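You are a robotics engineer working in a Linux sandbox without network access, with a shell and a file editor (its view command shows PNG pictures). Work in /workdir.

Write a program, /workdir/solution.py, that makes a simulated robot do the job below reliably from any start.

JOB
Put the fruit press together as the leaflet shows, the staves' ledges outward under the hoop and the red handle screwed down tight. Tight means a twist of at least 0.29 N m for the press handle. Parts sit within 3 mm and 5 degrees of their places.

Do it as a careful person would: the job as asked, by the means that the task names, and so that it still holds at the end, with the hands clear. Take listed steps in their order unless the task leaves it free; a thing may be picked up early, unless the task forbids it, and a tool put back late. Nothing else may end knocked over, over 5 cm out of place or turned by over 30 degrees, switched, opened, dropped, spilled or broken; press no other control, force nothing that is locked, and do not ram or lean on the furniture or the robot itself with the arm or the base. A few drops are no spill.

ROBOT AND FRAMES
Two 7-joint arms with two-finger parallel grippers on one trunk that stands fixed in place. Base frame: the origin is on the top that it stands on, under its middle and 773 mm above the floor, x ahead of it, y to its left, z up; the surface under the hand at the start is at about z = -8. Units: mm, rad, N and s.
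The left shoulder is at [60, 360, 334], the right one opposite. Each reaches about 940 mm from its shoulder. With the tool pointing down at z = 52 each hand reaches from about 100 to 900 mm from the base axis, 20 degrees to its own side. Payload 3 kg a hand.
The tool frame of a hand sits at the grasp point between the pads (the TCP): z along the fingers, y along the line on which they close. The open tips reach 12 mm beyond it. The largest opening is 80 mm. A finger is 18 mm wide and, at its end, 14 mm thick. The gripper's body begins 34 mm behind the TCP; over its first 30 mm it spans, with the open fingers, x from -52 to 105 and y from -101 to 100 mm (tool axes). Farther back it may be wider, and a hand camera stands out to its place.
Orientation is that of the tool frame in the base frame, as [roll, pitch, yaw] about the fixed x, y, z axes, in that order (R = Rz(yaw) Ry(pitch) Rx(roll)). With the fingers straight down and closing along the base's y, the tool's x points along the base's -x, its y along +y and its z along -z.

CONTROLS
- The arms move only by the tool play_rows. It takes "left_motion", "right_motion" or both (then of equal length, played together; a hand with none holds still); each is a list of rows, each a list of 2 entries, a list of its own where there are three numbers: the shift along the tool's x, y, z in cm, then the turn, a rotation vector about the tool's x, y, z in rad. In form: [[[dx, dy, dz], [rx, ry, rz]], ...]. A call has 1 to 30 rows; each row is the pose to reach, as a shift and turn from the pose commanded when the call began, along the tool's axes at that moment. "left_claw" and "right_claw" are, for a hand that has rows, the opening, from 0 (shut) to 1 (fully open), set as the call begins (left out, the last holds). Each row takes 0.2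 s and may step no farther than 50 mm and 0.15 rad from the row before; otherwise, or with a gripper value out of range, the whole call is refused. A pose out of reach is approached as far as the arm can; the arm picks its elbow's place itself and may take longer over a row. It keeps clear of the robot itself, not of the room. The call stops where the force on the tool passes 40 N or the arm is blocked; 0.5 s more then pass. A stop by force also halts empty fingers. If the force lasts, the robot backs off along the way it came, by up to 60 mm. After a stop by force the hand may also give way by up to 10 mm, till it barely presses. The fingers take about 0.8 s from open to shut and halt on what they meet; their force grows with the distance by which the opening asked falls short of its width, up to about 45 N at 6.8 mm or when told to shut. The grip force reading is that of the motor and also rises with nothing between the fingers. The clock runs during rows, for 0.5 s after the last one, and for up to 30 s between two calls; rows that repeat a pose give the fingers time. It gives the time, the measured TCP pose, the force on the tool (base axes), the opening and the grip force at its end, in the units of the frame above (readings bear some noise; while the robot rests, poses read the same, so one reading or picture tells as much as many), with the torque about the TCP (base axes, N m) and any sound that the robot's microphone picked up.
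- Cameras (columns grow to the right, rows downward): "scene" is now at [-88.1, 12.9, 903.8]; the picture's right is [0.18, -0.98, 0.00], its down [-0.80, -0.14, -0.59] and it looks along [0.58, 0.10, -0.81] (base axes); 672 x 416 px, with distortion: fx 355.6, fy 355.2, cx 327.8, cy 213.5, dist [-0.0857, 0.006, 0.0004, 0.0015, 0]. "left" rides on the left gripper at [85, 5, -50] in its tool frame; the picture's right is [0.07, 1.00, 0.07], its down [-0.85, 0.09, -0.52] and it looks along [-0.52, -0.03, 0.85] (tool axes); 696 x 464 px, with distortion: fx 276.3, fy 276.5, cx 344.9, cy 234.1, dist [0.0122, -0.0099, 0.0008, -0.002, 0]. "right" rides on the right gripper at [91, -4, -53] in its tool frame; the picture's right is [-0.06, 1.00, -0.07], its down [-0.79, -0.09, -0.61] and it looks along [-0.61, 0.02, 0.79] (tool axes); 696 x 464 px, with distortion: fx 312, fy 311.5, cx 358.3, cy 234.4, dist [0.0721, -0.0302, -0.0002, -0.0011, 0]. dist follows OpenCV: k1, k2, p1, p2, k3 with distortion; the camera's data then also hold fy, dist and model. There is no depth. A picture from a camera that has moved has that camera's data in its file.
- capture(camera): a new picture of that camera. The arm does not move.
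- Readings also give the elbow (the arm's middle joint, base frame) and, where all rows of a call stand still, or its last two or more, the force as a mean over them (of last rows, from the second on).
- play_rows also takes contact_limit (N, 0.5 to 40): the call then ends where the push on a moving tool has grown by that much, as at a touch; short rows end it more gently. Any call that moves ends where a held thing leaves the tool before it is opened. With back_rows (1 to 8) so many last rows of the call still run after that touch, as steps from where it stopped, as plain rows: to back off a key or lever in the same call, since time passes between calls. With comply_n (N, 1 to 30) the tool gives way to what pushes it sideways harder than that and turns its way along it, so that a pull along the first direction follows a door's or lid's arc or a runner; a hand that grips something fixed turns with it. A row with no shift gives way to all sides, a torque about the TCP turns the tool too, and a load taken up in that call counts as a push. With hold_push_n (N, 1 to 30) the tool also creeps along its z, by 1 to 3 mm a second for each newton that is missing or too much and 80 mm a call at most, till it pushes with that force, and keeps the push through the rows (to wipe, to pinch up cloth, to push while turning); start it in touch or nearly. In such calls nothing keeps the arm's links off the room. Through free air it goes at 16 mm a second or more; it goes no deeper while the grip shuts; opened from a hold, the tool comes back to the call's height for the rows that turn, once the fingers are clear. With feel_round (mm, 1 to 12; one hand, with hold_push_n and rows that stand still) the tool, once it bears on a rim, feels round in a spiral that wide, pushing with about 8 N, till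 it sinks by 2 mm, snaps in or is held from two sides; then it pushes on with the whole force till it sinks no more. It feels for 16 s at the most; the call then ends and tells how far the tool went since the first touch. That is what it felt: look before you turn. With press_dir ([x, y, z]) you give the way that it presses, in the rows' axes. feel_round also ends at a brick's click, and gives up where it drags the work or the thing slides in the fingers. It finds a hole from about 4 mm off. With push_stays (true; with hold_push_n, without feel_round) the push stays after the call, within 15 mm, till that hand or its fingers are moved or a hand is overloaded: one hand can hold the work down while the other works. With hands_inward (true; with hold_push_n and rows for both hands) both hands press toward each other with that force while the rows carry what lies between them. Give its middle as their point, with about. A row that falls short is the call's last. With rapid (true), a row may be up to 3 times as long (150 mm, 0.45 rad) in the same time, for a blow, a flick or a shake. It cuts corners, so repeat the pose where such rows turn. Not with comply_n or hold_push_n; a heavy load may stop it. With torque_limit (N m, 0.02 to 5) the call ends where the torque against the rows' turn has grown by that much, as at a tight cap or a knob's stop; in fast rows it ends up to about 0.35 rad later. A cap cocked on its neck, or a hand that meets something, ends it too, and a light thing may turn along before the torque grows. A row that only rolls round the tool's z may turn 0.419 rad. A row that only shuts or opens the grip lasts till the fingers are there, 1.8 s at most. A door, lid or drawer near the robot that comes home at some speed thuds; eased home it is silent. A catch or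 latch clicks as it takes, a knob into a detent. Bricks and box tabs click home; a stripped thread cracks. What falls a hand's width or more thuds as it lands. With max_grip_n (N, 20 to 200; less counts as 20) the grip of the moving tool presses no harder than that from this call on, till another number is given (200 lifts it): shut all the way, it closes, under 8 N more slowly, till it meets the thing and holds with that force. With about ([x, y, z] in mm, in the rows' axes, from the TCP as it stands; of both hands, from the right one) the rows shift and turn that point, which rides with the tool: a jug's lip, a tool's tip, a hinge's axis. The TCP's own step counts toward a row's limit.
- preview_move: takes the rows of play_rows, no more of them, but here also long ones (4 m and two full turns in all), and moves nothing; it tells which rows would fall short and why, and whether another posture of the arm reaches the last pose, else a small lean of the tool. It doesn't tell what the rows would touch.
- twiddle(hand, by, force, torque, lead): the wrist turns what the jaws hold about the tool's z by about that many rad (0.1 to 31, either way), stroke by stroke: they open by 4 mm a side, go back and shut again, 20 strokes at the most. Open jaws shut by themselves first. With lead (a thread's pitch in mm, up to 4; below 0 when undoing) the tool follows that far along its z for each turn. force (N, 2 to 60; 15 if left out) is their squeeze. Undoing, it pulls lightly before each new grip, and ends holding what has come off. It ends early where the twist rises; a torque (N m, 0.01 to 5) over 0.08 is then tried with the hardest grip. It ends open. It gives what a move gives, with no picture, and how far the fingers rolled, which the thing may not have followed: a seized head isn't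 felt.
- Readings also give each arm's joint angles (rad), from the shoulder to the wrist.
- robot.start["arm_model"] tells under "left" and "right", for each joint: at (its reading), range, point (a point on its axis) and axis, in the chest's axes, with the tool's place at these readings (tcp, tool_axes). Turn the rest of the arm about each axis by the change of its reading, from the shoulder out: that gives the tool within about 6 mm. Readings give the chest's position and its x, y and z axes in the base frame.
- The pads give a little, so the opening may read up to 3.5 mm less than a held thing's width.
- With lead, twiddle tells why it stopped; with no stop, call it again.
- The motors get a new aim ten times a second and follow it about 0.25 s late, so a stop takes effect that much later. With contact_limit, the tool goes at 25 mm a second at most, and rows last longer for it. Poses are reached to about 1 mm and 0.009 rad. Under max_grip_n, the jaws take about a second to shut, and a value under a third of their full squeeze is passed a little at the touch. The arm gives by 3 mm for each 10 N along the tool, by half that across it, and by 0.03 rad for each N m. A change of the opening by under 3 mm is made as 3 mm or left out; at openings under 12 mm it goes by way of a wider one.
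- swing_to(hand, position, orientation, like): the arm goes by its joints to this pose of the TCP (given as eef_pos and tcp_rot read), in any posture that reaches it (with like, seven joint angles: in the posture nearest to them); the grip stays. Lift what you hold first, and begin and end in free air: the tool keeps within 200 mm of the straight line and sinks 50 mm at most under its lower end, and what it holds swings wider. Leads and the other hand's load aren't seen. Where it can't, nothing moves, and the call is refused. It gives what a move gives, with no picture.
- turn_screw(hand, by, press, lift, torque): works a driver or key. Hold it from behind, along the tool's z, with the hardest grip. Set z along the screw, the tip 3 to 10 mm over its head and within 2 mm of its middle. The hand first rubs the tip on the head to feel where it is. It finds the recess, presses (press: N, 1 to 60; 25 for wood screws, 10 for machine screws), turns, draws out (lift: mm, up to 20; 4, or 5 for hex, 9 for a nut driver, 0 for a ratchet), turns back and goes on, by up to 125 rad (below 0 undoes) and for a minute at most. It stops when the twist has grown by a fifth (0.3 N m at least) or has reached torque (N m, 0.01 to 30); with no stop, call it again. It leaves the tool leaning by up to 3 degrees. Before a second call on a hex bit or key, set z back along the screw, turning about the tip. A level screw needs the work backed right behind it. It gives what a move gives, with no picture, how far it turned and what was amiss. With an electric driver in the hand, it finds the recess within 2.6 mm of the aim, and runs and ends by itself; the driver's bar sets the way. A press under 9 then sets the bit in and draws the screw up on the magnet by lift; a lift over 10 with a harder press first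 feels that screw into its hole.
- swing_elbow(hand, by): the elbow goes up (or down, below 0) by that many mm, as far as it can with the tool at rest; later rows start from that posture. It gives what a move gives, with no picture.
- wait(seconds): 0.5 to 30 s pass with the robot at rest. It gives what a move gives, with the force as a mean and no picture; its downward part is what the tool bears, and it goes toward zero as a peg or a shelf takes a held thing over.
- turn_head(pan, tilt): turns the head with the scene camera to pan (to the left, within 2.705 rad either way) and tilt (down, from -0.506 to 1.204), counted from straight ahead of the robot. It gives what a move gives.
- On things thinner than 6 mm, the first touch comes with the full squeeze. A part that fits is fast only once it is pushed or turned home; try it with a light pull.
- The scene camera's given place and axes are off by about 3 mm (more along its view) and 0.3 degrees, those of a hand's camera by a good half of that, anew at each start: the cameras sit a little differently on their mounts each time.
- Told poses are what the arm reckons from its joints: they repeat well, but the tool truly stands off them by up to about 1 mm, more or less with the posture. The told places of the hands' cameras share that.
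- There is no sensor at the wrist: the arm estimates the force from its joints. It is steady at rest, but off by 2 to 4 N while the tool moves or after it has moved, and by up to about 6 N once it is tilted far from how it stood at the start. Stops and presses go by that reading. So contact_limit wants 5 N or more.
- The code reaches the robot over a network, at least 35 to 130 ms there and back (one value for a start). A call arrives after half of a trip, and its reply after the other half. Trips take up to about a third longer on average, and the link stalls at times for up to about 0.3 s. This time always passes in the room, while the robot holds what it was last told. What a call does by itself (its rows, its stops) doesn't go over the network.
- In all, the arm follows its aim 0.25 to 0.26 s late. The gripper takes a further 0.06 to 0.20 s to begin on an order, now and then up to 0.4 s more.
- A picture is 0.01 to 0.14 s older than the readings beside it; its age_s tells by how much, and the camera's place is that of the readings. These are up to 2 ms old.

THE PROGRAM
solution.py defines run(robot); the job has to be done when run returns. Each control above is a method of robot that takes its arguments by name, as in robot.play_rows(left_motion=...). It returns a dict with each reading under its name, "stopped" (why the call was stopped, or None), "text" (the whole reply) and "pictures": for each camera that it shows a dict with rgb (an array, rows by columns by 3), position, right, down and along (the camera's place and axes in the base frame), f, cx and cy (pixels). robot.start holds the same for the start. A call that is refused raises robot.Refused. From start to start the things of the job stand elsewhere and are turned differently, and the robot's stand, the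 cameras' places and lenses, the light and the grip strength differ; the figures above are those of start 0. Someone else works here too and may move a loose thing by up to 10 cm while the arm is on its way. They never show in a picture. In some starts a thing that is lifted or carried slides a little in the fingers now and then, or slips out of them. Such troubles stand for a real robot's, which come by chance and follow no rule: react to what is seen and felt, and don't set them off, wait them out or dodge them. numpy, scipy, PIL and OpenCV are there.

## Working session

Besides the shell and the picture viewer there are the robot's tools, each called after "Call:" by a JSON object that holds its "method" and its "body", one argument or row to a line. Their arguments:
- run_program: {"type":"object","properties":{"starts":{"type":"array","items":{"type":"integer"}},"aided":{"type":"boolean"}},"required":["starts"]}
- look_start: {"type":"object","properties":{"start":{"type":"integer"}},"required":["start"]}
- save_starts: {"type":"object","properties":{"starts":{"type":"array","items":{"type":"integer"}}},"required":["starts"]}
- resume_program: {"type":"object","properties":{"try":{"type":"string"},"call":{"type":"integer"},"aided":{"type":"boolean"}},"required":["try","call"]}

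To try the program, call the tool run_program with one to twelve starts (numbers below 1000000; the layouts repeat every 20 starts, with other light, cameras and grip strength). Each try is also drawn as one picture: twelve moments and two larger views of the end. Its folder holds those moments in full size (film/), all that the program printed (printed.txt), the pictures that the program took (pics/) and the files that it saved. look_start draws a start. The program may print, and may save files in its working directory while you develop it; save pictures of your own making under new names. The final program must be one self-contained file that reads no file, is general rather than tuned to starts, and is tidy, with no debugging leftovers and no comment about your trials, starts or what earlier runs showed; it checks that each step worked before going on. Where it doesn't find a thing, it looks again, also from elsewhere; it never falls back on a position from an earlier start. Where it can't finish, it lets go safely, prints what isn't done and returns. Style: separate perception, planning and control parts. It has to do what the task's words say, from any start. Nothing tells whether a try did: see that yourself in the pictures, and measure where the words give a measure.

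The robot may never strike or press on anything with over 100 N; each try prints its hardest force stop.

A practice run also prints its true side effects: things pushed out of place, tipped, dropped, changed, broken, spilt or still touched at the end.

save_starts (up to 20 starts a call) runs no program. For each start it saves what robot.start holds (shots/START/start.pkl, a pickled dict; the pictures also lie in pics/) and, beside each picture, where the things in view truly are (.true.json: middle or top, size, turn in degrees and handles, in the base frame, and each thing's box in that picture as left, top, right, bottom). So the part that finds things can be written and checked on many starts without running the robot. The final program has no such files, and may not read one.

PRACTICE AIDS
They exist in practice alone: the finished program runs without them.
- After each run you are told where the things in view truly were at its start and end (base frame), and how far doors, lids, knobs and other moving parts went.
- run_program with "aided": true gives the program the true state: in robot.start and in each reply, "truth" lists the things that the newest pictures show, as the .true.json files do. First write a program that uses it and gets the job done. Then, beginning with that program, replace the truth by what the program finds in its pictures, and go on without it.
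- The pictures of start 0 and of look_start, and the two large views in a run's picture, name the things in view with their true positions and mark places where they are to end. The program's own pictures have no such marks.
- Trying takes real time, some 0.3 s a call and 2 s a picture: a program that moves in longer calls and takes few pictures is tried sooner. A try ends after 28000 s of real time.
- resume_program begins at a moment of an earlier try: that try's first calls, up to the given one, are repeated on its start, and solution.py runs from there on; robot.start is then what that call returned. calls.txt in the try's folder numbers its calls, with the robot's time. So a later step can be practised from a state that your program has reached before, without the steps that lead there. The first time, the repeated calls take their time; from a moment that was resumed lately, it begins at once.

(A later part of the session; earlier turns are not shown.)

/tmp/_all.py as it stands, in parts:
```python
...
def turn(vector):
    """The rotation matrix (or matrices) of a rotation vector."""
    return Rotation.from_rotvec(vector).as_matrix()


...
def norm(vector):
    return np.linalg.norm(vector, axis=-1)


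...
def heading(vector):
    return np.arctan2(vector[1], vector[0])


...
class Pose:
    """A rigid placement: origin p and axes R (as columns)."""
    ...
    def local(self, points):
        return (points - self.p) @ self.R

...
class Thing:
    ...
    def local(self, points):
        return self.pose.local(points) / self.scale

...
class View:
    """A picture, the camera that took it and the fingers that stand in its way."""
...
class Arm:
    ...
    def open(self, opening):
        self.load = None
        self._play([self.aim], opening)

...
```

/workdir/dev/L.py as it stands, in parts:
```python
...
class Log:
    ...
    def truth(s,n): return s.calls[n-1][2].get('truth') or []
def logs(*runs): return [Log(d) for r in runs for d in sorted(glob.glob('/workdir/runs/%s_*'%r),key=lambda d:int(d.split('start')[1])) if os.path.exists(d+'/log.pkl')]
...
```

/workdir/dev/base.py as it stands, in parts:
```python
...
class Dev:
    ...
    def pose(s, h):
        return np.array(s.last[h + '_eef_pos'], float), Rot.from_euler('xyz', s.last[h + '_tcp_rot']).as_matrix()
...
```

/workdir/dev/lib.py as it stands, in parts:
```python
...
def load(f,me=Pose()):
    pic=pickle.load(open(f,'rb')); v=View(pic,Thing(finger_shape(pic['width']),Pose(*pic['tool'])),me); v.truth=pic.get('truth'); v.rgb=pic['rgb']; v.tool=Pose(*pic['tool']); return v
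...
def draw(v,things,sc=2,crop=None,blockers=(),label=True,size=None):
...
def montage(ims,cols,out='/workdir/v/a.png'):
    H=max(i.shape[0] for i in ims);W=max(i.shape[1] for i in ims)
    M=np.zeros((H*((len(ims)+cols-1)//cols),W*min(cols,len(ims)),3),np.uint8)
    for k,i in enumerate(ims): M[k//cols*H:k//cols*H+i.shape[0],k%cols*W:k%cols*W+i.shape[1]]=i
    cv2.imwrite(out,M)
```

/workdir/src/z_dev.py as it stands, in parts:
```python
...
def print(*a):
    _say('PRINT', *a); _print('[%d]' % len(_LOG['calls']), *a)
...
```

```bash
cd /workdir/dev; ./lg 033_67 560 616 200 | grep -v "fit " | sed 's/F \[[^]]*\] //; s/q \[[^]]*\]//' | cut -c1-150
```

```text
[560] l 6 {que_limit: 0.45} t=1098 [500.7 37.8 142.3] [-3.141 -0.003 0.243] Tz 0.09 w 25.2 31.7  
[561] l 1 {left_claw: 1.0} t=1100 [500.7 37.7 142.3] [-3.141 -0.003 0.241] Tz 0.09 w 79.9 0.0  
[562] capture left
[563] l 2 t=1101 [499.7 38.6 143.4] [-3.141 -0.003 0.241] Tz 0.04 w 79.9 0.1  
[564] l 8 t=1103 [499.3 38.5 143.0] [3.133 -0.003 -2.889] Tz 0.13 w 79.9 0.0  
[565] l 1 {left_claw: 0.0} t=1104 [499.7 37.4 142.8] [3.135 -0.002 -2.896] Tz 0.14 w 25.2 31.8  
[566] l 3 t=1106 [499.7 37.4 142.8] [3.136 -0.002 -2.895] Tz 0.14 w 25.2 32.2  
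[567] l 6 {que_limit: 0.45} t=1107 [499.9 38.2 142.5] [3.136 0.002 2.601] Tz 0.06 w 25.2 31.5  
[568] l 6 {que_limit: 0.45} t=1109 [500.4 38.6 142.2] [3.14 -0.004 1.817] Tz 0.1 w 25.2 32.4  
[569] l 6 {que_limit: 0.45} t=1111 [500.9 38.6 142.1] [-3.141 -0.002 1.033] Tz 0.09 w 25.2 31.4  
[570] l 6 {que_limit: 0.45} t=1113 [501.3 38.1 141.8] [3.141 -0.002 0.249] Tz 0.21 w 25.2 32.3  
[571] l 1 {left_claw: 1.0} t=1114 [501.3 38.1 141.8] [3.141 -0.002 0.249] Tz 0.22 w 79.5 0.0  
[572] capture left
[573] l 2 t=1115 [500.3 38.7 141.8] [3.141 -0.002 0.249] Tz 0.22 w 79.5 0.1  
[574] l 8 t=1118 [499.6 38.5 142.1] [3.137 0.002 -2.89] Tz 0.07 w 79.5 0.0  
[575] l 1 {left_claw: 0.0} t=1119 [499.6 37.4 142.0] [3.139 0.004 -2.896] Tz 0.14 w 25.2 31.9  
[576] l 3 t=1120 [499.6 37.4 142.0] [3.139 0.004 -2.894] Tz 0.05 w 25.2 32.0  
[577] l 6 {que_limit: 0.45} t=1122 [500.0 38.1 141.9] [3.14 0.002 2.602] Tz 0.11 w 25.2 31.8  
[578] l 6 {que_limit: 0.45} t=1124 [500.5 38.4 141.6] [3.14 -0.003 1.815] Tz 0.16 w 25.2 31.8  
[579] l 6 {que_limit: 0.45} t=1126 [500.9 38.4 141.2] [3.14 -0.002 1.031] Tz 0.12 w 25.2 31.7  
[580] l 6 {que_limit: 0.45} t=1127 [501.2 37.9 140.8] [-3.14 -0.005 0.246] Tz 0.2 w 25.2 32.2  
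[581] l 1 {left_claw: 1.0} t=1129 [501.3 38.0 140.8] [-3.14 -0.005 0.248] Tz 0.15 w 79.9 0.1  
[582] capture left
[583] l 2 t=1130 [499.7 39.4 141.2] [-3.138 0.003 0.248] Tz 0.14 w 79.9 0.0  
[584] l 8 t=1132 [499.6 39.3 141.5] [3.138 0.0 -2.892] Tz 0.15 w 79.9 0.0  
[585] l 1 {left_claw: 0.0} t=1134 [499.8 37.6 141.7] [3.14 0.002 -2.895] Tz 0.18 w 25.2 32.1  
[586] l 3 t=1135 [499.8 37.6 141.7] [3.14 0.002 -2.895] Tz 0.2 w 25.2 31.6  
[587] l 6 {que_limit: 0.45} t=1137 [499.9 38.0 141.3] [-3.14 -0.002 2.599] Tz 0.11 w 25.2 31.9  
[588] l 6 {que_limit: 0.45} t=1138 [500.5 38.2 140.7] [3.14 0.0 1.819] Tz 0.18 w 25.2 31.9  
[589] l 6 {que_limit: 0.45} t=1140 [500.8 38.1 140.4] [3.14 -0.003 1.028] Tz 0.22 w 25.2 32.9  
[590] l 6 {que_limit: 0.45} t=1142 [500.9 37.7 140.3] [3.141 -0.002 0.243] Tz 0.21 w 25.2 32.4  
[591] l 1 {left_claw: 1.0} t=1144 [500.8 37.6 140.2] [3.141 -0.002 0.243] Tz 0.2 w 79.5 0.0  
[592] capture left
[593] l 2 t=1145 [500.0 38.6 141.5] [3.141 -0.002 0.243] Tz 0.17 w 79.5 0.0  
[594] l 8 t=1147 [499.6 39.1 141.4] [3.136 0.001 -2.89] Tz 0.2 w 79.5 0.1  
[595] l 1 {left_claw: 0.0} t=1149 [500.0 37.5 141.3] [3.138 0.002 -2.899] Tz 0.17 w 25.2 31.9  
[596] l 3 t=1150 [500.0 37.4 141.3] [3.138 0.004 -2.899] Tz 0.12 w 25.2 31.9  
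[597] l 6 {que_limit: 0.45} t=1152 [500.2 37.8 140.8] [3.134 0.0 2.609] Tz 0.49 w 25.2 32.0  
[598] l 6 {que_limit: 0.45} t=1154 [499.8 37.6 139.4] [3.14 -0.005 1.908] Tz 0.08 w 25.2 31.9  row 6 (left hand): the torque grew by the amount asked;
[599] l 2 t=1155 [499.8 37.9 139.4] [3.142 -0.005 1.869] Tz 0.6 w 25.2 32.0  
[600] l 2 t=1156 [500.3 38.4 139.3] [-3.14 -0.005 1.817] Tz 0.71 w 25.5 32.0  
[601] l 2 t=1157 [500.6 38.5 139.3] [-3.14 -0.006 1.754] Tz 0.68 w 25.5 32.0  
[602] l 2 t=1158 [500.7 38.3 139.4] [3.141 -0.007 1.693] Tz 0.66 w 25.5 31.6  
[603] l 2 t=1159 [500.3 38.2 139.4] [-3.142 -0.007 1.63] Tz 0.56 w 25.5 32.0  
[604] l 2 t=1160 [500.1 38.4 139.4] [3.141 -0.007 1.571] Tz 0.67 w 25.5 31.9  
[605] l 2 t=1160 [500.2 38.5 139.5] [-3.14 -0.009 1.508] Tz 0.69 w 25.5 32.0  
[606] l 2 t=1162 [500.2 38.2 139.5] [-3.141 -0.005 1.45] Tz 0.85 w 25.5 32.4  
[607] l 1 {left_claw: 1.0} t=1163 [500.2 37.9 139.6] [3.141 -0.005 1.429] Tz 0.08 w 79.9 0.0  
[608] l 1 {left_claw: 0.0} t=1164 [500.1 38.2 139.6] [-3.142 -0.005 1.447] Tz 0.65 w 25.5 32.1  
[609] l 2 t=1165 [499.9 38.3 139.6] [3.141 -0.005 1.394] Tz 1.01 w 25.5 32.6  
[610] l 1 {left_claw: 1.0} t=1166 [500.4 38.3 139.6] [3.142 -0.005 1.365] Tz 0.12 w 79.9 0.1  
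[611] l 3 t=1168 [500.2 38.2 187.1] [3.142 -0.005 1.365] Tz 0.05 w 79.9 0.2  
[612] l 20 {left_claw: 1.0} t=1172 [477.6 3.1 229.9] [-3.14 0.042 -2.568] Tz 0.15 w 79.9 0.0  
[613] l 4 {left_claw: 1.0} t=1174 [474.2 -3.3 237.7] [-3.14 0.044 -2.181] Tz 0.13 w 79.9 0.0  
[614] l 2 t=1175 [474.3 -3.2 237.6] [-3.14 0.044 -2.183] Tz 0.13 w 79.9 0.1  
[615] capture left
[616] l 18 {left_claw: 1.0} t=1179 [474.1 78.3 237.7] [-3.14 0.047 2.103] Tz 0.0 w 79.9 0.2  
```

```bash
cd /workdir/dev; python3 L.py 0.9 2 033_81:20,23,310,321:raw
```

```text
Traceback (most recent call last):
  File "/workdir/dev/L.py", line 23, in <module>
    crop=None if len(a)<3 or not a[2] else (170,90,530,450) if a[2]=='c' else tuple(map(int,a[2].split(',')))
                                                                              ~~~~~^^^^^^^^^^^^^^^^^^^^^^^^^^
ValueError: invalid literal for int() with base 10: 'raw'
```

View /workdir/v/a.png

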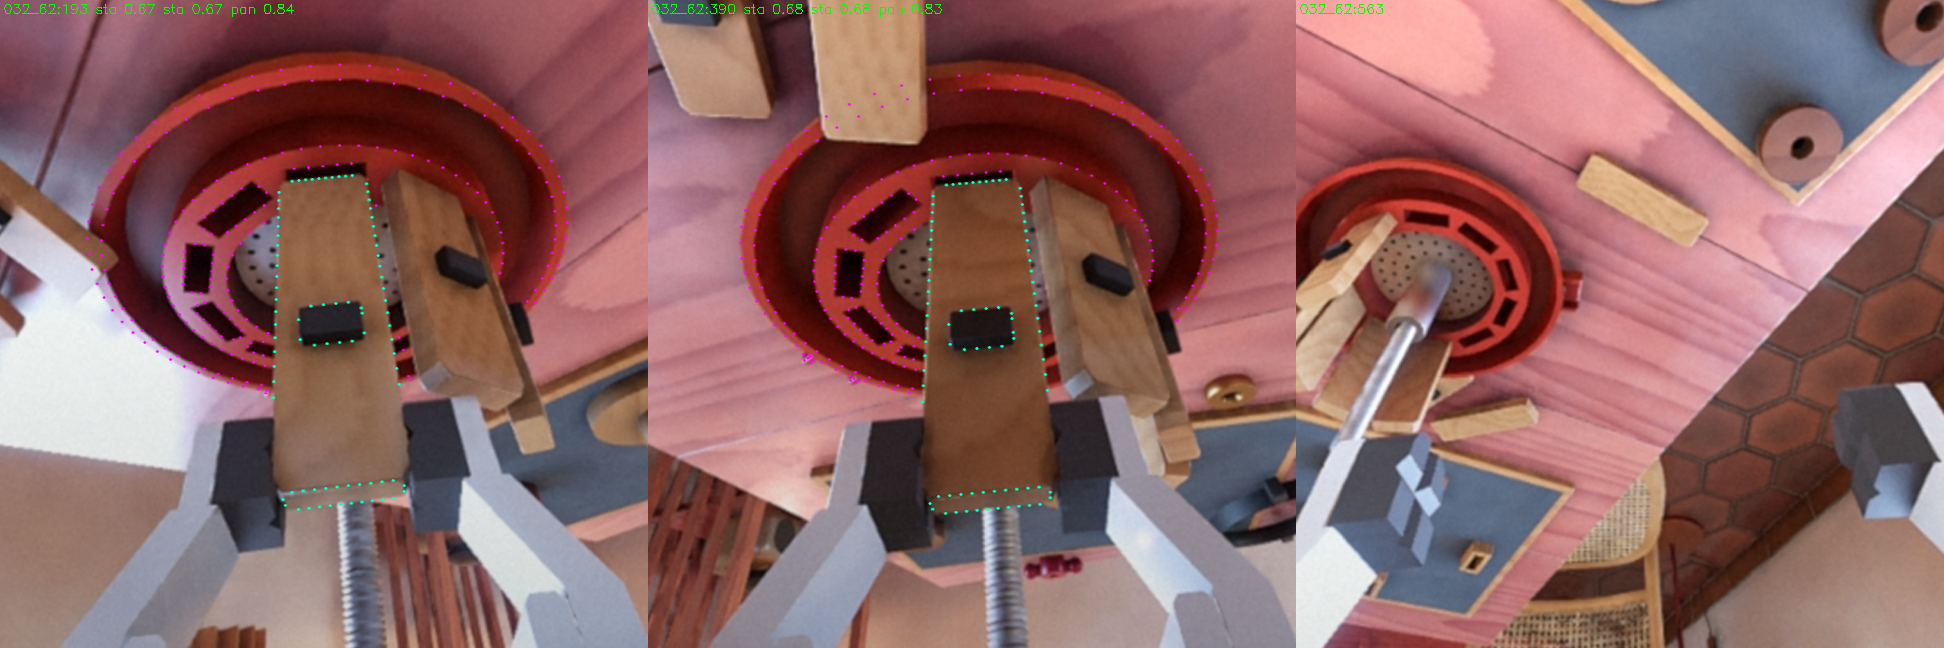

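```bash
cd /workdir/dev; cat L.py; python3 L.py 0.9 2 033_81:20,23,310,321::raw
```

```text
from lib import *
SH={s.name:s for s in (HOLDER,SLAT,PAN,STAVE,HOOP,HANDLE,DRAIN,PLATE,BLOCK,WASHER)}
def T(t): return Thing(SH[t[0]],Pose(t[1],t[2]),t[3],t[4])
class Log:
    def __init__(s,name):
        s.d=name if '/' in name else '/workdir/runs/%s_start%s'%tuple(name.split('_')); s.name=s.d.split('/')[-1].replace('start',''); s.L=pickle.load(open(s.d+'/log.pkl','rb')); s.calls=s.L['calls']; s.fits=s.L['fits']; s.c={}
    def view(s,n):
        if n not in s.c:
            h,p,R,w,mp,mR=s.L['views'][n]; o=s.calls[n-1][2]; pic=dict(o['pictures'][h]); pic['rgb']=cv2.imread(s.d+'/c%04d.png'%n)[:,:,::-1]
            v=View(pic,Thing(finger_shape(w),Pose(p,R)),Pose(mp,mR)); v.n=n; v.rgb=pic['rgb']; v.tool=Pose(p,R); v.truth=o.get('truth'); v.hand=h
            if len(s.c)>12: s.c.pop(next(iter(s.c)))
            s.c[n]=v
        return s.c[n]
    def truth(s,n): return s.calls[n-1][2].get('truth') or []
def logs(*runs): return [Log(d) for r in runs for d in sorted(glob.glob('/workdir/runs/%s_*'%r),key=lambda d:int(d.split('start')[1])) if os.path.exists(d+'/log.pkl')]
if __name__=='__main__':
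    # L.py scale cols run_start:n[:crop] ...
    sc,cols=float(sys.argv[1]),int(sys.argv[2]); ims=[]
    for a in sys.argv[3:]:
        a=a.split(':'); l=Log(a[0])
        for n in map(int,a[1].split(',')):
            n=min(k for k in l.L['views'] if k>=n); v=l.view(n); F=[f for f in l.fits if n in f[2] and f[0]<=n+6 and (f[4][4]>.42 or not f[1].startswith(('find','fit_ly'))) and f[4][0] in SH]
            crop=None if len(a)<3 or not a[2] else (170,90,530,450) if a[2]=='c' else tuple(map(int,a[2].split(',')))
            P=[T(f[4]).world(v.visible_edges(T(f[4]),[T(b) for b in f[5] if b[0] in SH])[:,0]) for f in F] if len(a)<4 else []
            im=draw(v,P,sc,crop); cv2.putText(im,'%s:%d '%(a[0],n)+' '.join('%s %.2f'%(f[4][0][:3],f[4][4]) for f in F[:6]),(3,13),0,.45,(0,255,0),1); ims.append(im)
    montage(ims,cols)
```

View /workdir/v/a.png

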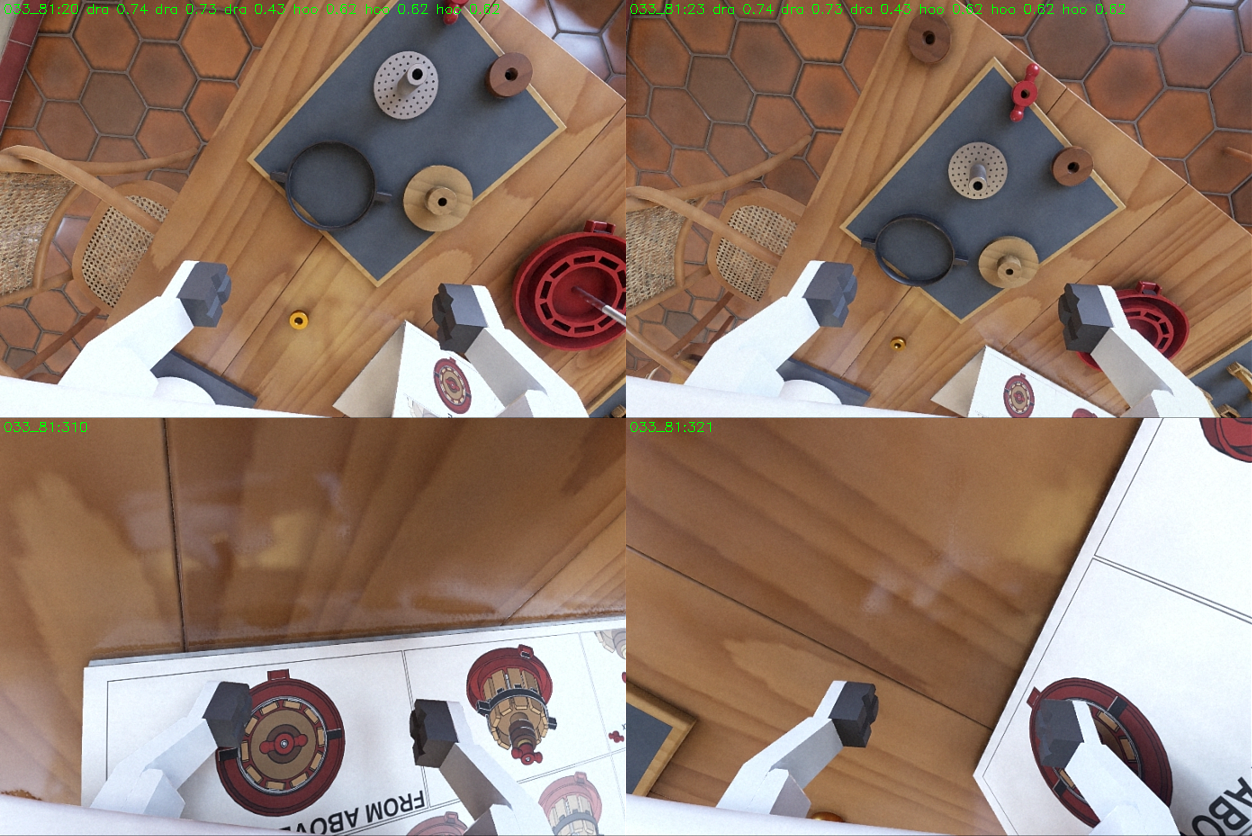

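```bash
cd /workdir/dev; cat lib.py; ls ../shots; python3 - <<'E'
from lib import *
ims=[cv2.imread('/workdir/shots/%d/pics/000_scene.png'%k) for k in (0,1,2,3,4,9)]
montage(ims,3)
E
```

```text
import glob,os,pickle,sys,time
_src=''.join(open(f).read() for f in sorted(glob.glob('/workdir/src/[a-y]_*.py')))
open('/tmp/_all.py','w').write(_src)
exec(compile(_src,'/tmp/_all.py','exec'))
np.set_printoptions(precision=2,suppress=True,linewidth=170)
STARTS=[1,2,3,4,5,6,7,8,9,20]
def load(f,me=Pose()):
    pic=pickle.load(open(f,'rb')); v=View(pic,Thing(finger_shape(pic['width']),Pose(*pic['tool'])),me); v.truth=pic.get('truth'); v.rgb=pic['rgb']; v.tool=Pose(*pic['tool']); return v
def ds(s,n,me=Pose()): return load(f'/workdir/runs/012_start{s}/{n}.pkl',me)
COLS=[(0,255,0),(255,255,0),(255,0,255),(0,255,255),(255,128,0),(255,255,255)]
def draw(v,things,sc=2,crop=None,blockers=(),label=True,size=None):
    rgb=getattr(v,'rgb',None); rgb=v.image.astype(np.uint8) if rgb is None else rgb
    if isinstance(crop,(int,float)):
        c=v.project(things[0].middle); crop=(c[0]-crop,c[1]-crop,c[0]+crop,c[1]+crop)
    if crop is None: crop=(0,0,rgb.shape[1],rgb.shape[0])
    if size: sc=size/(crop[2]-crop[0])
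    M=np.array([[sc,0,-crop[0]*sc],[0,sc,-crop[1]*sc]],float)
    im=cv2.warpAffine(np.ascontiguousarray(rgb[:,:,::-1]),M,(int(round((crop[2]-crop[0])*sc)),int(round((crop[3]-crop[1])*sc))),flags=cv2.INTER_CUBIC)
    for t,c in zip(things,COLS*50):
        P=t if isinstance(t,np.ndarray) else t.world(v.visible_edges(t,[b for b in blockers if b is not t])[:,0])
        for p in (v.project(P)-crop[:2])*sc:
            if np.abs(p).max()<9000: cv2.circle(im,tuple(np.round(p*16).astype(int).tolist()),12,c,-1,cv2.LINE_AA,4)
        if label and not isinstance(t,np.ndarray):
            p=(v.project(t.middle)-crop[:2])*sc
            if np.abs(p).max()<9000: cv2.putText(im,'%s %.2f'%(t.shape.name[:5],t.score),(int(p[0])+12,int(p[1])) if label is True else (2,12),0,.4,c,1)
    return im
def montage(ims,cols,out='/workdir/v/a.png'):
    H=max(i.shape[0] for i in ims);W=max(i.shape[1] for i in ims)
    M=np.zeros((H*((len(ims)+cols-1)//cols),W*min(cols,len(ims)),3),np.uint8)
    for k,i in enumerate(ims): M[k//cols*H:k//cols*H+i.shape[0],k%cols*W:k%cols*W+i.shape[1]]=i
    cv2.imwrite(out,M)
0
1
2
3
4
5
6
7
8
9
```

View /workdir/v/a.png

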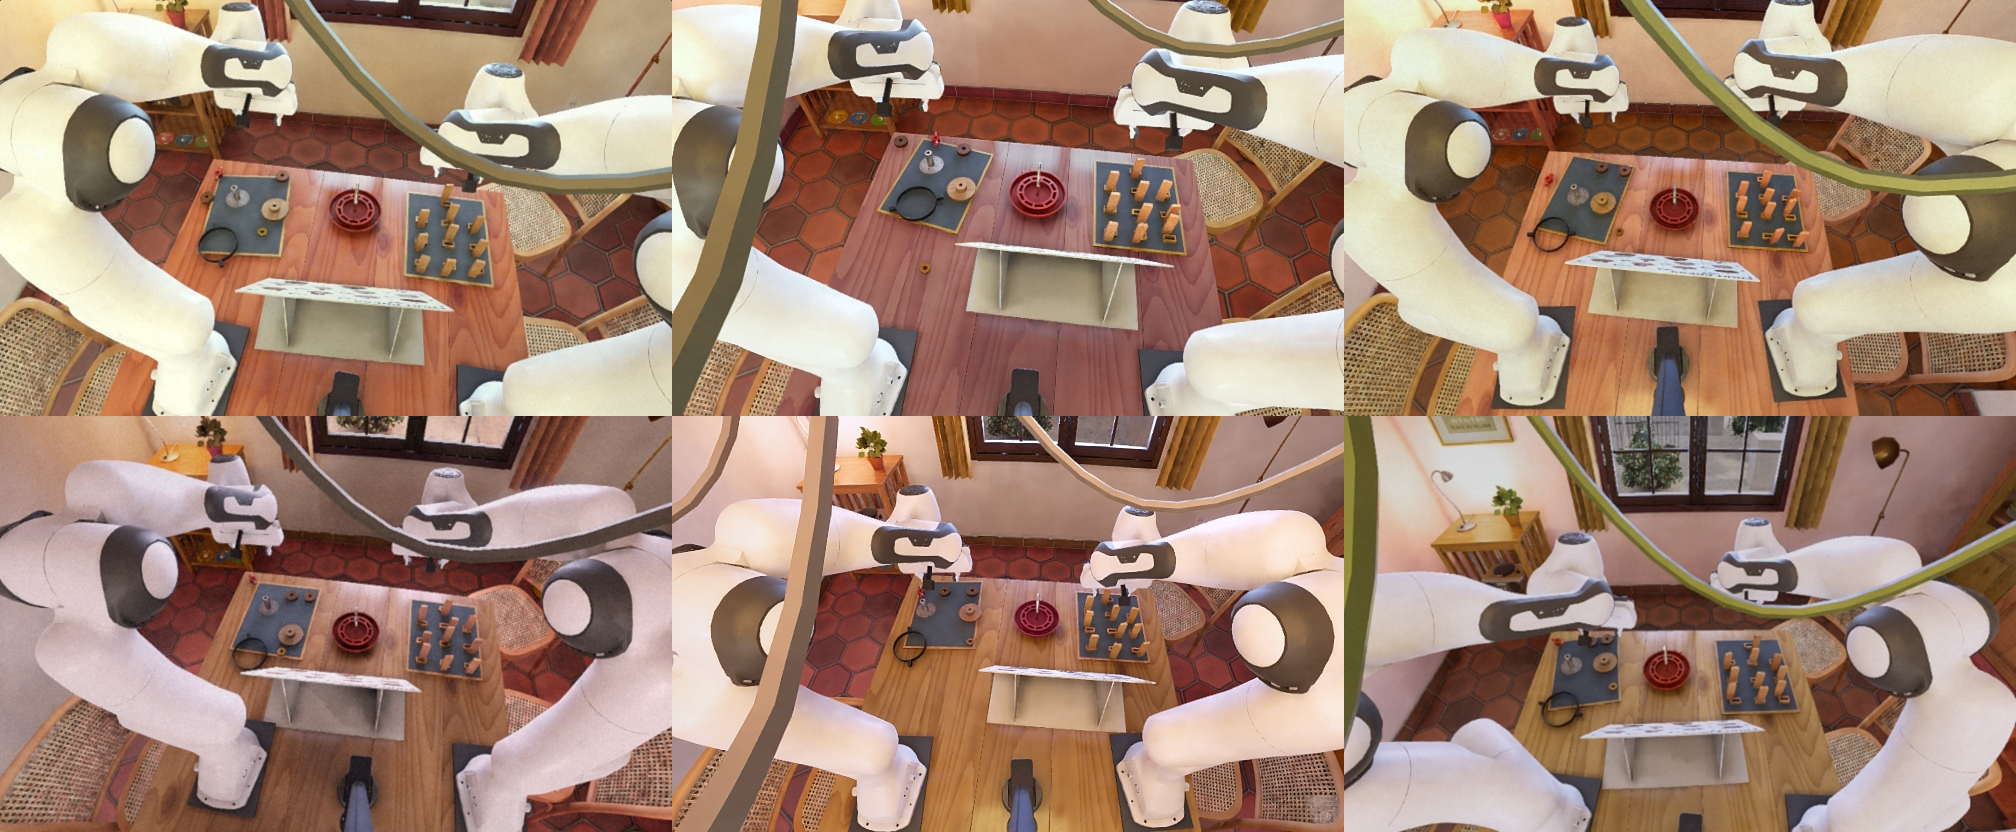

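```bash
cd /workdir/dev; cat > t38.py <<'E'
from lib import *
def sv(k):
    s=pickle.load(open('/workdir/shots/%d/start.pkl'%k,'rb')); p=s['pictures']['scene']; v=View(p); v.rgb=p['rgb']; return v
def back(v,px,z):
    f=cv2.undistortPoints(((np.array(px,float)-v.centre)/v.focal)[:,None],np.eye(3),np.array(v.dist))[:,0]; r=np.c_[f,np.ones(len(f))]@v.pose.R.T
    return v.pose.p+r*((z-v.pose.p[2])/r[:,2])[:,None]
if __name__=='__main__':
    D={0:([(255,348),(424,367)],[(234,291),(453,311)],[(268,278),(424,293)]),1:([(295,310),(466,330)],[(284,243),(501,266)],None),2:([(242,314),(393,327)],[(221,263),(415,280)],[(252,253),(391,265)]),9:([(259,371),(404,366)],[(237,322),(419,314)],[(262,309),(395,304)])}
    for k,(b,t,f) in D.items():
        v=sv(k); B=back(v,b,-5); W=norm(B[0]-B[1]); print(k,B.mean(0),W,np.degrees(heading(B[0]-B[1]))-90)
        P=Pose(B.mean(0),turn((heading(B[0]-B[1])-np.pi/2)*Z))
        z=min(np.arange(100,400),key=lambda z:abs(norm(np.subtract(*back(v,t,z)))-W)); print('  top',P.local(back(v,t,z)).ravel())
        if f: print('  foot',P.local(back(v,f,-5)).ravel())
    montage([draw(sv(k),[],4,c) for k,c in ((0,(220,255,470,380)),(9,(205,275,455,400)))],2)
E
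python3 t38.py
```

```text
0 [130.56  25.9   -5.  ] 420.1901504345505 3.8486736876042045
  top [  37.55  213.69  267.     43.09 -206.25  267.  ]
  foot [ 194.07  216.38   -0.    196.44 -216.88   -0.  ]
1 [217.18 -59.74  -5.  ] 418.8305949745232 -2.3115732693805313
  top [  40.62  211.65  263.     41.48 -207.4   263.  ]
2 [109.42  13.48  -5.  ] 427.4222331601556 -6.485423392144483
  top [  49.71  213.2   256.     46.27 -213.91  256.  ]
  foot [ 189.4   222.59    0.    185.47 -211.76    0.  ]
9 [158.28  49.42  -5.  ] 416.91146098399423 6.4899719397572255
  top [  36.54  209.23  262.     42.15 -207.61  262.  ]
  foot [ 189.9   224.19    0.    193.16 -211.23    0.  ]
```

View /workdir/v/a.png

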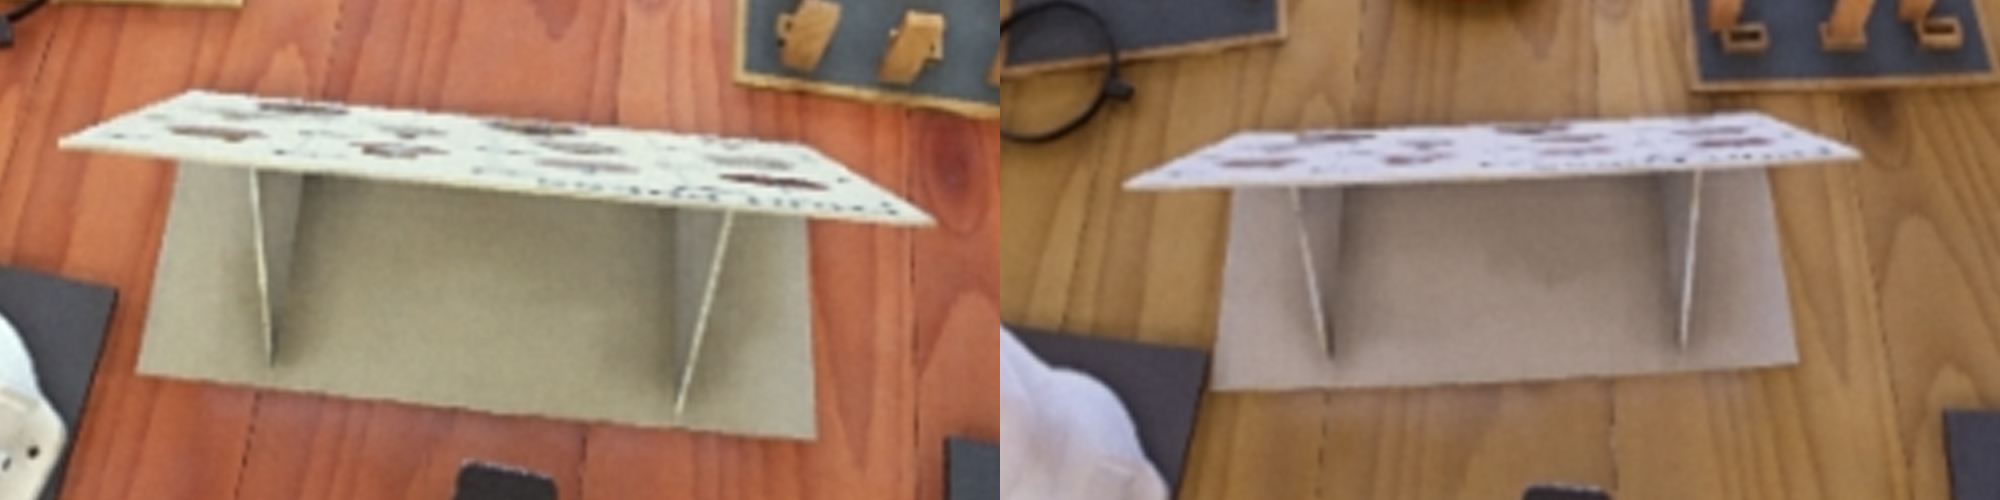

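```bash
cd /workdir/dev; cat > t39.py <<'E'
from L import *
for l in logs(*sys.argv[1:]):
    C=l.calls; idx=[k for k,c in enumerate(C) if c[1].get('torque_limit')]
    if not idx: continue
    k=idx[-1]; out=[]
    yaw=lambda t:[x for x in t if 'pan' in x['name']]
    Y=[(n,yaw(c[2].get('truth') or [])) for n,c in enumerate(C) if c[0]=='capture' and n>idx[0]-10]; Y=[[v for a,v in y[0].items() if 'turn' in a][0] for n,y in Y if y]
    idle=np.median([C[j][2]['left_torque'][2] for j in idx])
    while C[k][0]=='play_rows' and len(C[k][1].get('left_motion',[]))<7 and len(out)<16:
        o=C[k][2]; kw=C[k][1]
        out.append(('O' if kw.get('left_claw')==1 else 'S' if kw.get('left_claw')==0 else '')+'%.2f/%.0f'%(o['left_torque'][2]-idle,o['left_contact_force'][2])); k+=1
    print(l.name,'turn %.0f'%(Y[-1]-Y[0]),' '.join(out))
E
python3 t39.py 033 027 026 | cut -c1-200
```

```text
Traceback (most recent call last):
  File "/workdir/dev/t39.py", line 7, in <module>
    Y=[(n,yaw(c[2].get('truth') or [])) for n,c in enumerate(C) if c[0]=='capture' and n>idx[0]-10]; Y=[[v for a,v in y[0].items() if 'turn' in a][0] for n,y in Y if y]
                                                                                                        ~~~~~~~~~~~~~~~~~~~~~~~~~~~~~~~~~~~~~~~~~~^^^
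IndexError: list index out of range
```

```bash
cd /workdir/dev; python3 - <<'E'
from L import *
l=Log('033_67'); print([x for x in l.truth(615) if 'pan' in x['name']])
E
sed -i "s/if 'turn' in a/if 'yaw' in a or 'deg' in a/" t39.py; python3 t39.py 033 027 026 | cut -c1-200
```

```text
[{'name': 'fruit press pan', 'centre': [505.0, 37.0, 67.0], 'size': [164.0, 175.0, 150.0], 'yaw': 71.0, 'tilt': 0, 'foot_top_z': [-8.0, 141.0]}]
033_62 turn 0 -0.15/0 0.30/0 0.38/-0 0.40/-1 0.34/-0 0.33/-0 0.23/0 0.26/0 0.38/1 0.55/-1 0.77/-1 O0.06/-1 S0.26/-1 0.77/-1 O0.04/-1 -0.01/-1
033_67 turn -27 -0.04/3 0.48/2 0.59/2 0.56/1 0.54/3 0.44/3 0.55/4 0.57/4 0.73/1 O-0.04/0 S0.53/1 0.89/1 O0.00/2 -0.07/4
033_80 turn 0 -0.10/-1 0.25/-1 0.10/-0 0.26/-0 0.09/-0 0.09/-0 0.14/-0 0.35/-2 0.45/-2 0.67/-1 O-0.01/-2 S0.16/-1 0.60/-0 O0.02/-0 -0.14/-2
033_81 turn 0 0.12/2 0.70/2 O-0.07/1 S0.30/2 0.73/1 O0.00/1 -0.05/0
033_82 turn 0 -0.02/-0 0.57/-2 0.68/1 O0.03/0 S0.09/1 0.79/1 O0.00/-0 -0.12/-1
033_83 turn 0 -0.16/-1 0.44/-2 0.40/0 0.58/0 0.26/0 0.13/0 0.35/1 0.26/2 0.52/1 0.43/0 0.73/1 O0.01/-0 S0.12/-1 0.81/0 O0.11/-1 -0.15/0
033_84 turn -3 0.02/2 0.92/0 O-0.15/-0 S0.57/-0 0.75/2 O-0.02/1 -0.08/0
033_85 turn 0 0.04/-0 0.71/-1 O0.08/0 S0.31/0 0.99/0 O-0.04/-1 -0.11/-3
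033_86 turn -1 -0.02/3 0.65/3 O0.00/1 S0.62/3 0.71/1 O-0.01/0 -0.01/-0
033_87 turn 0 0.03/-0 0.68/-0 O0.06/-1 S0.36/-1 0.85/-1 O0.08/-1 -0.09/-2
033_88 turn -3 -0.17/3 0.04/1 0.35/0 0.55/2 0.42/1 0.66/1 O-0.10/2 S0.46/2 0.60/2 O-0.27/1 -0.16/1
033_89 turn 0 0.14/-0 0.82/-2 O-0.01/-2 S0.27/-2 0.93/-2 O0.03/-2 -0.23/-1
027_40 turn 0 -0.07/2 0.33/2 0.59/2 0.70/2 O0.01/2 S0.54/2 0.70/1 O-0.04/2 -0.12/1
027_42 turn -3 0.00/0 0.12/0 0.45/-1 0.69/2 O-0.03/-0 S0.61/0 0.78/0 O-0.05/-0 -0.17/-2
027_45 turn 0 0.12/2 0.50/1 0.65/0 O-0.08/0 S0.35/0 0.87/0 O-0.06/-0 -0.14/-2
027_48 turn -1 -0.12/11 O-0.12/1
026_21 turn 0 0.08/1 0.74/0 O0.01/0 S0.42/0 0.95/1 O0.12/-0 -0.04/-1
026_23 turn -4 -0.18/2 0.17/-1 0.76/-0 O-0.06/-1 S0.66/-2 0.84/1 O0.05/-0 0.01/0
026_26 turn 0 0.42/7 0.46/6 0.30/6 0.33/7 0.14/6 -0.05/6 -0.01/7 0.14/6 0.51/8 0.57/8 O0.07/1 S0.12/1 0.73/9 O-0.05/2 -0.18/-0
026_28 turn -1 -0.39/0 0.25/2 0.72/2 O-0.10/2 S0.04/2 0.82/2 O-0.06/1 -0.04/2 O-0.07/1 -0.05/1
026_29 turn -2 -0.30/1 0.51/1 0.46/1 0.42/2 0.58/1 0.76/2 O-0.08/1 S0.29/0 0.79/-0 O-0.04/0 -0.25/-1
```

```bash
cd /workdir/dev; ./lg 033_67 594 600 200 | grep -v "fit " | sed 's/q \[[^]]*\]//' | cut -c1-170;  ./lg 033_62 420 447 200 | grep -v "fit " | sed 's/q \[[^]]*\]//' | cut -c1-170
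```

```text
[594] l 8 t=1147 [499.6 39.1 141.4] [3.136 0.001 -2.89] F [0.4 0.3 2.4] Tz 0.2 w 79.5 0.1  
[595] l 1 {left_claw: 0.0} t=1149 [500.0 37.5 141.3] [3.138 0.002 -2.899] F [1.3 -3.2 2.2] Tz 0.17 w 25.2 31.9  
[596] l 3 t=1150 [500.0 37.4 141.3] [3.138 0.004 -2.899] F [-1.1 -0.1 10.6] Tz 0.12 w 25.2 31.9  
[597] l 6 {que_limit: 0.45} t=1152 [500.2 37.8 140.8] [3.134 0.0 2.609] F [-1.6 2.2 11.3] Tz 0.49 w 25.2 32.0  
[598] l 6 {que_limit: 0.45} t=1154 [499.8 37.6 139.4] [3.14 -0.005 1.908] F [0.1 -0.9 3.3] Tz 0.08 w 25.2 31.9  row 6 (left hand): the torque grew by the amount asked;
[599] l 2 t=1155 [499.8 37.9 139.4] [3.142 -0.005 1.869] F [-2.7 0.6 2.5] Tz 0.6 w 25.2 32.0  
[600] l 2 t=1156 [500.3 38.4 139.3] [-3.14 -0.005 1.817] F [0.0 0.8 2.0] Tz 0.71 w 25.5 32.0  
[420] l 6 {que_limit: 0.45} t=663 [466.1 -32.7 148.8] [-3.142 -0.003 1.043] F [1.5 2.2 4.7] Tz -0.14 w 26.0 28.7  
[421] l 6 {que_limit: 0.45} t=665 [466.1 -32.7 148.6] [3.141 -0.004 0.258] F [2.4 2.8 4.3] Tz 0.01 w 26.0 29.0  
[422] l 1 {left_claw: 1.0} t=667 [466.0 -32.9 148.6] [3.14 -0.004 0.257] F [1.4 0.4 -0.7] Tz 0.01 w 79.7 0.1  
[423] capture left
[424] l 2 t=668 [466.0 -32.9 148.6] [3.14 -0.004 0.257] F [1.3 0.4 -0.7] Tz 0.01 w 79.7 0.0  
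[425] l 8 t=670 [465.9 -33.6 148.9] [3.14 -0.002 -2.88] F [1.1 0.3 -0.8] Tz -0.11 w 79.7 0.0  
[426] l 1 {left_claw: 0.0} t=672 [465.7 -33.0 148.8] [3.138 -0.002 -2.884] F [0.5 2.6 0.2] Tz -0.09 w 26.0 29.9  
[427] l 3 t=673 [465.7 -33.0 148.8] [3.138 -0.002 -2.884] F [-1.9 3.8 8.5] Tz -0.08 w 26.0 28.7  
[428] l 6 {que_limit: 0.45} t=675 [465.7 -32.8 148.7] [3.138 -0.002 2.614] F [-3.5 8.1 7.8] Tz 0.0 w 26.0 29.3  
[429] l 6 {que_limit: 0.45} t=676 [465.9 -32.6 148.5] [3.14 -0.005 1.827] F [-1.3 7.1 7.1] Tz 0.19 w 26.0 29.4  
[430] l 6 {que_limit: 0.45} t=678 [466.2 -32.7 148.3] [3.141 -0.004 1.047] F [0.6 6.0 4.8] Tz -0.02 w 26.0 29.1  
[431] l 6 {que_limit: 0.45} t=680 [466.5 -32.7 148.0] [-3.14 -0.004 0.261] F [1.2 1.9 4.6] Tz -0.2 w 26.0 29.4  
[432] l 1 {left_claw: 1.0} t=682 [466.5 -32.8 147.9] [-3.142 -0.004 0.259] F [0.8 -0.1 -1.4] Tz -0.2 w 79.7 0.1  
[433] capture left
[434] l 2 t=683 [465.3 -33.0 149.0] [-3.142 -0.004 0.259] F [0.6 -0.1 -1.3] Tz -0.25 w 79.7 0.0  
[435] l 8 t=685 [465.4 -33.0 148.7] [3.14 -0.002 -2.882] F [1.0 0.8 -2.1] Tz -0.01 w 79.7 0.1  
[436] l 1 {left_claw: 0.0} t=687 [465.4 -33.1 149.3] [3.141 -0.002 -2.883] F [0.6 0.7 0.7] Tz -0.08 w 25.7 29.5  
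[437] l 3 t=688 [465.4 -33.1 149.3] [3.14 -0.002 -2.883] F [-1.9 3.2 7.7] Tz -0.06 w 25.7 29.2  
[438] l 6 {que_limit: 0.45} t=690 [465.5 -32.8 149.2] [3.14 0.0 2.613] F [-3.1 2.5 7.8] Tz -0.05 w 25.7 29.2  
[439] l 6 {que_limit: 0.45} t=692 [466.2 -33.1 148.3] [3.141 0.004 2.056] F [0.3 1.6 0.3] Tz -0.14 w 25.4 29.0  row 5 (left hand): the torque grew by the amount asked;
[440] l 2 t=693 [466.2 -33.1 148.3] [3.141 0.005 2.013] F [-0.1 0.4 0.1] Tz 0.31 w 25.4 29.4  
[441] l 2 t=694 [466.2 -33.1 148.3] [-3.141 0.005 1.952] F [0.4 1.2 -0.1] Tz 0.38 w 25.4 29.1  
[442] l 2 t=695 [466.2 -33.1 148.3] [-3.141 0.005 1.89] F [-0.1 0.6 -0.6] Tz 0.41 w 25.4 29.3  
[443] l 2 t=696 [466.2 -33.0 148.3] [-3.142 0.005 1.83] F [-0.3 0.7 -0.3] Tz 0.35 w 25.4 28.5  
[444] l 2 t=697 [466.2 -33.1 148.3] [3.141 0.005 1.768] F [1.3 1.0 -0.5] Tz 0.33 w 25.4 28.9  
[445] l 2 t=698 [466.2 -33.1 148.4] [-3.142 0.005 1.71] F [0.4 0.6 0.1] Tz 0.23 w 25.4 29.3  
[446] l 2 t=699 [466.2 -33.0 148.4] [3.141 0.005 1.651] F [-0.2 0.5 0.0] Tz 0.26 w 25.4 28.7  
[447] l 2 t=700 [466.2 -33.1 148.4] [3.141 0.007 1.594] F [0.0 1.7 0.8] Tz 0.38 w 25.4 28.5  
```

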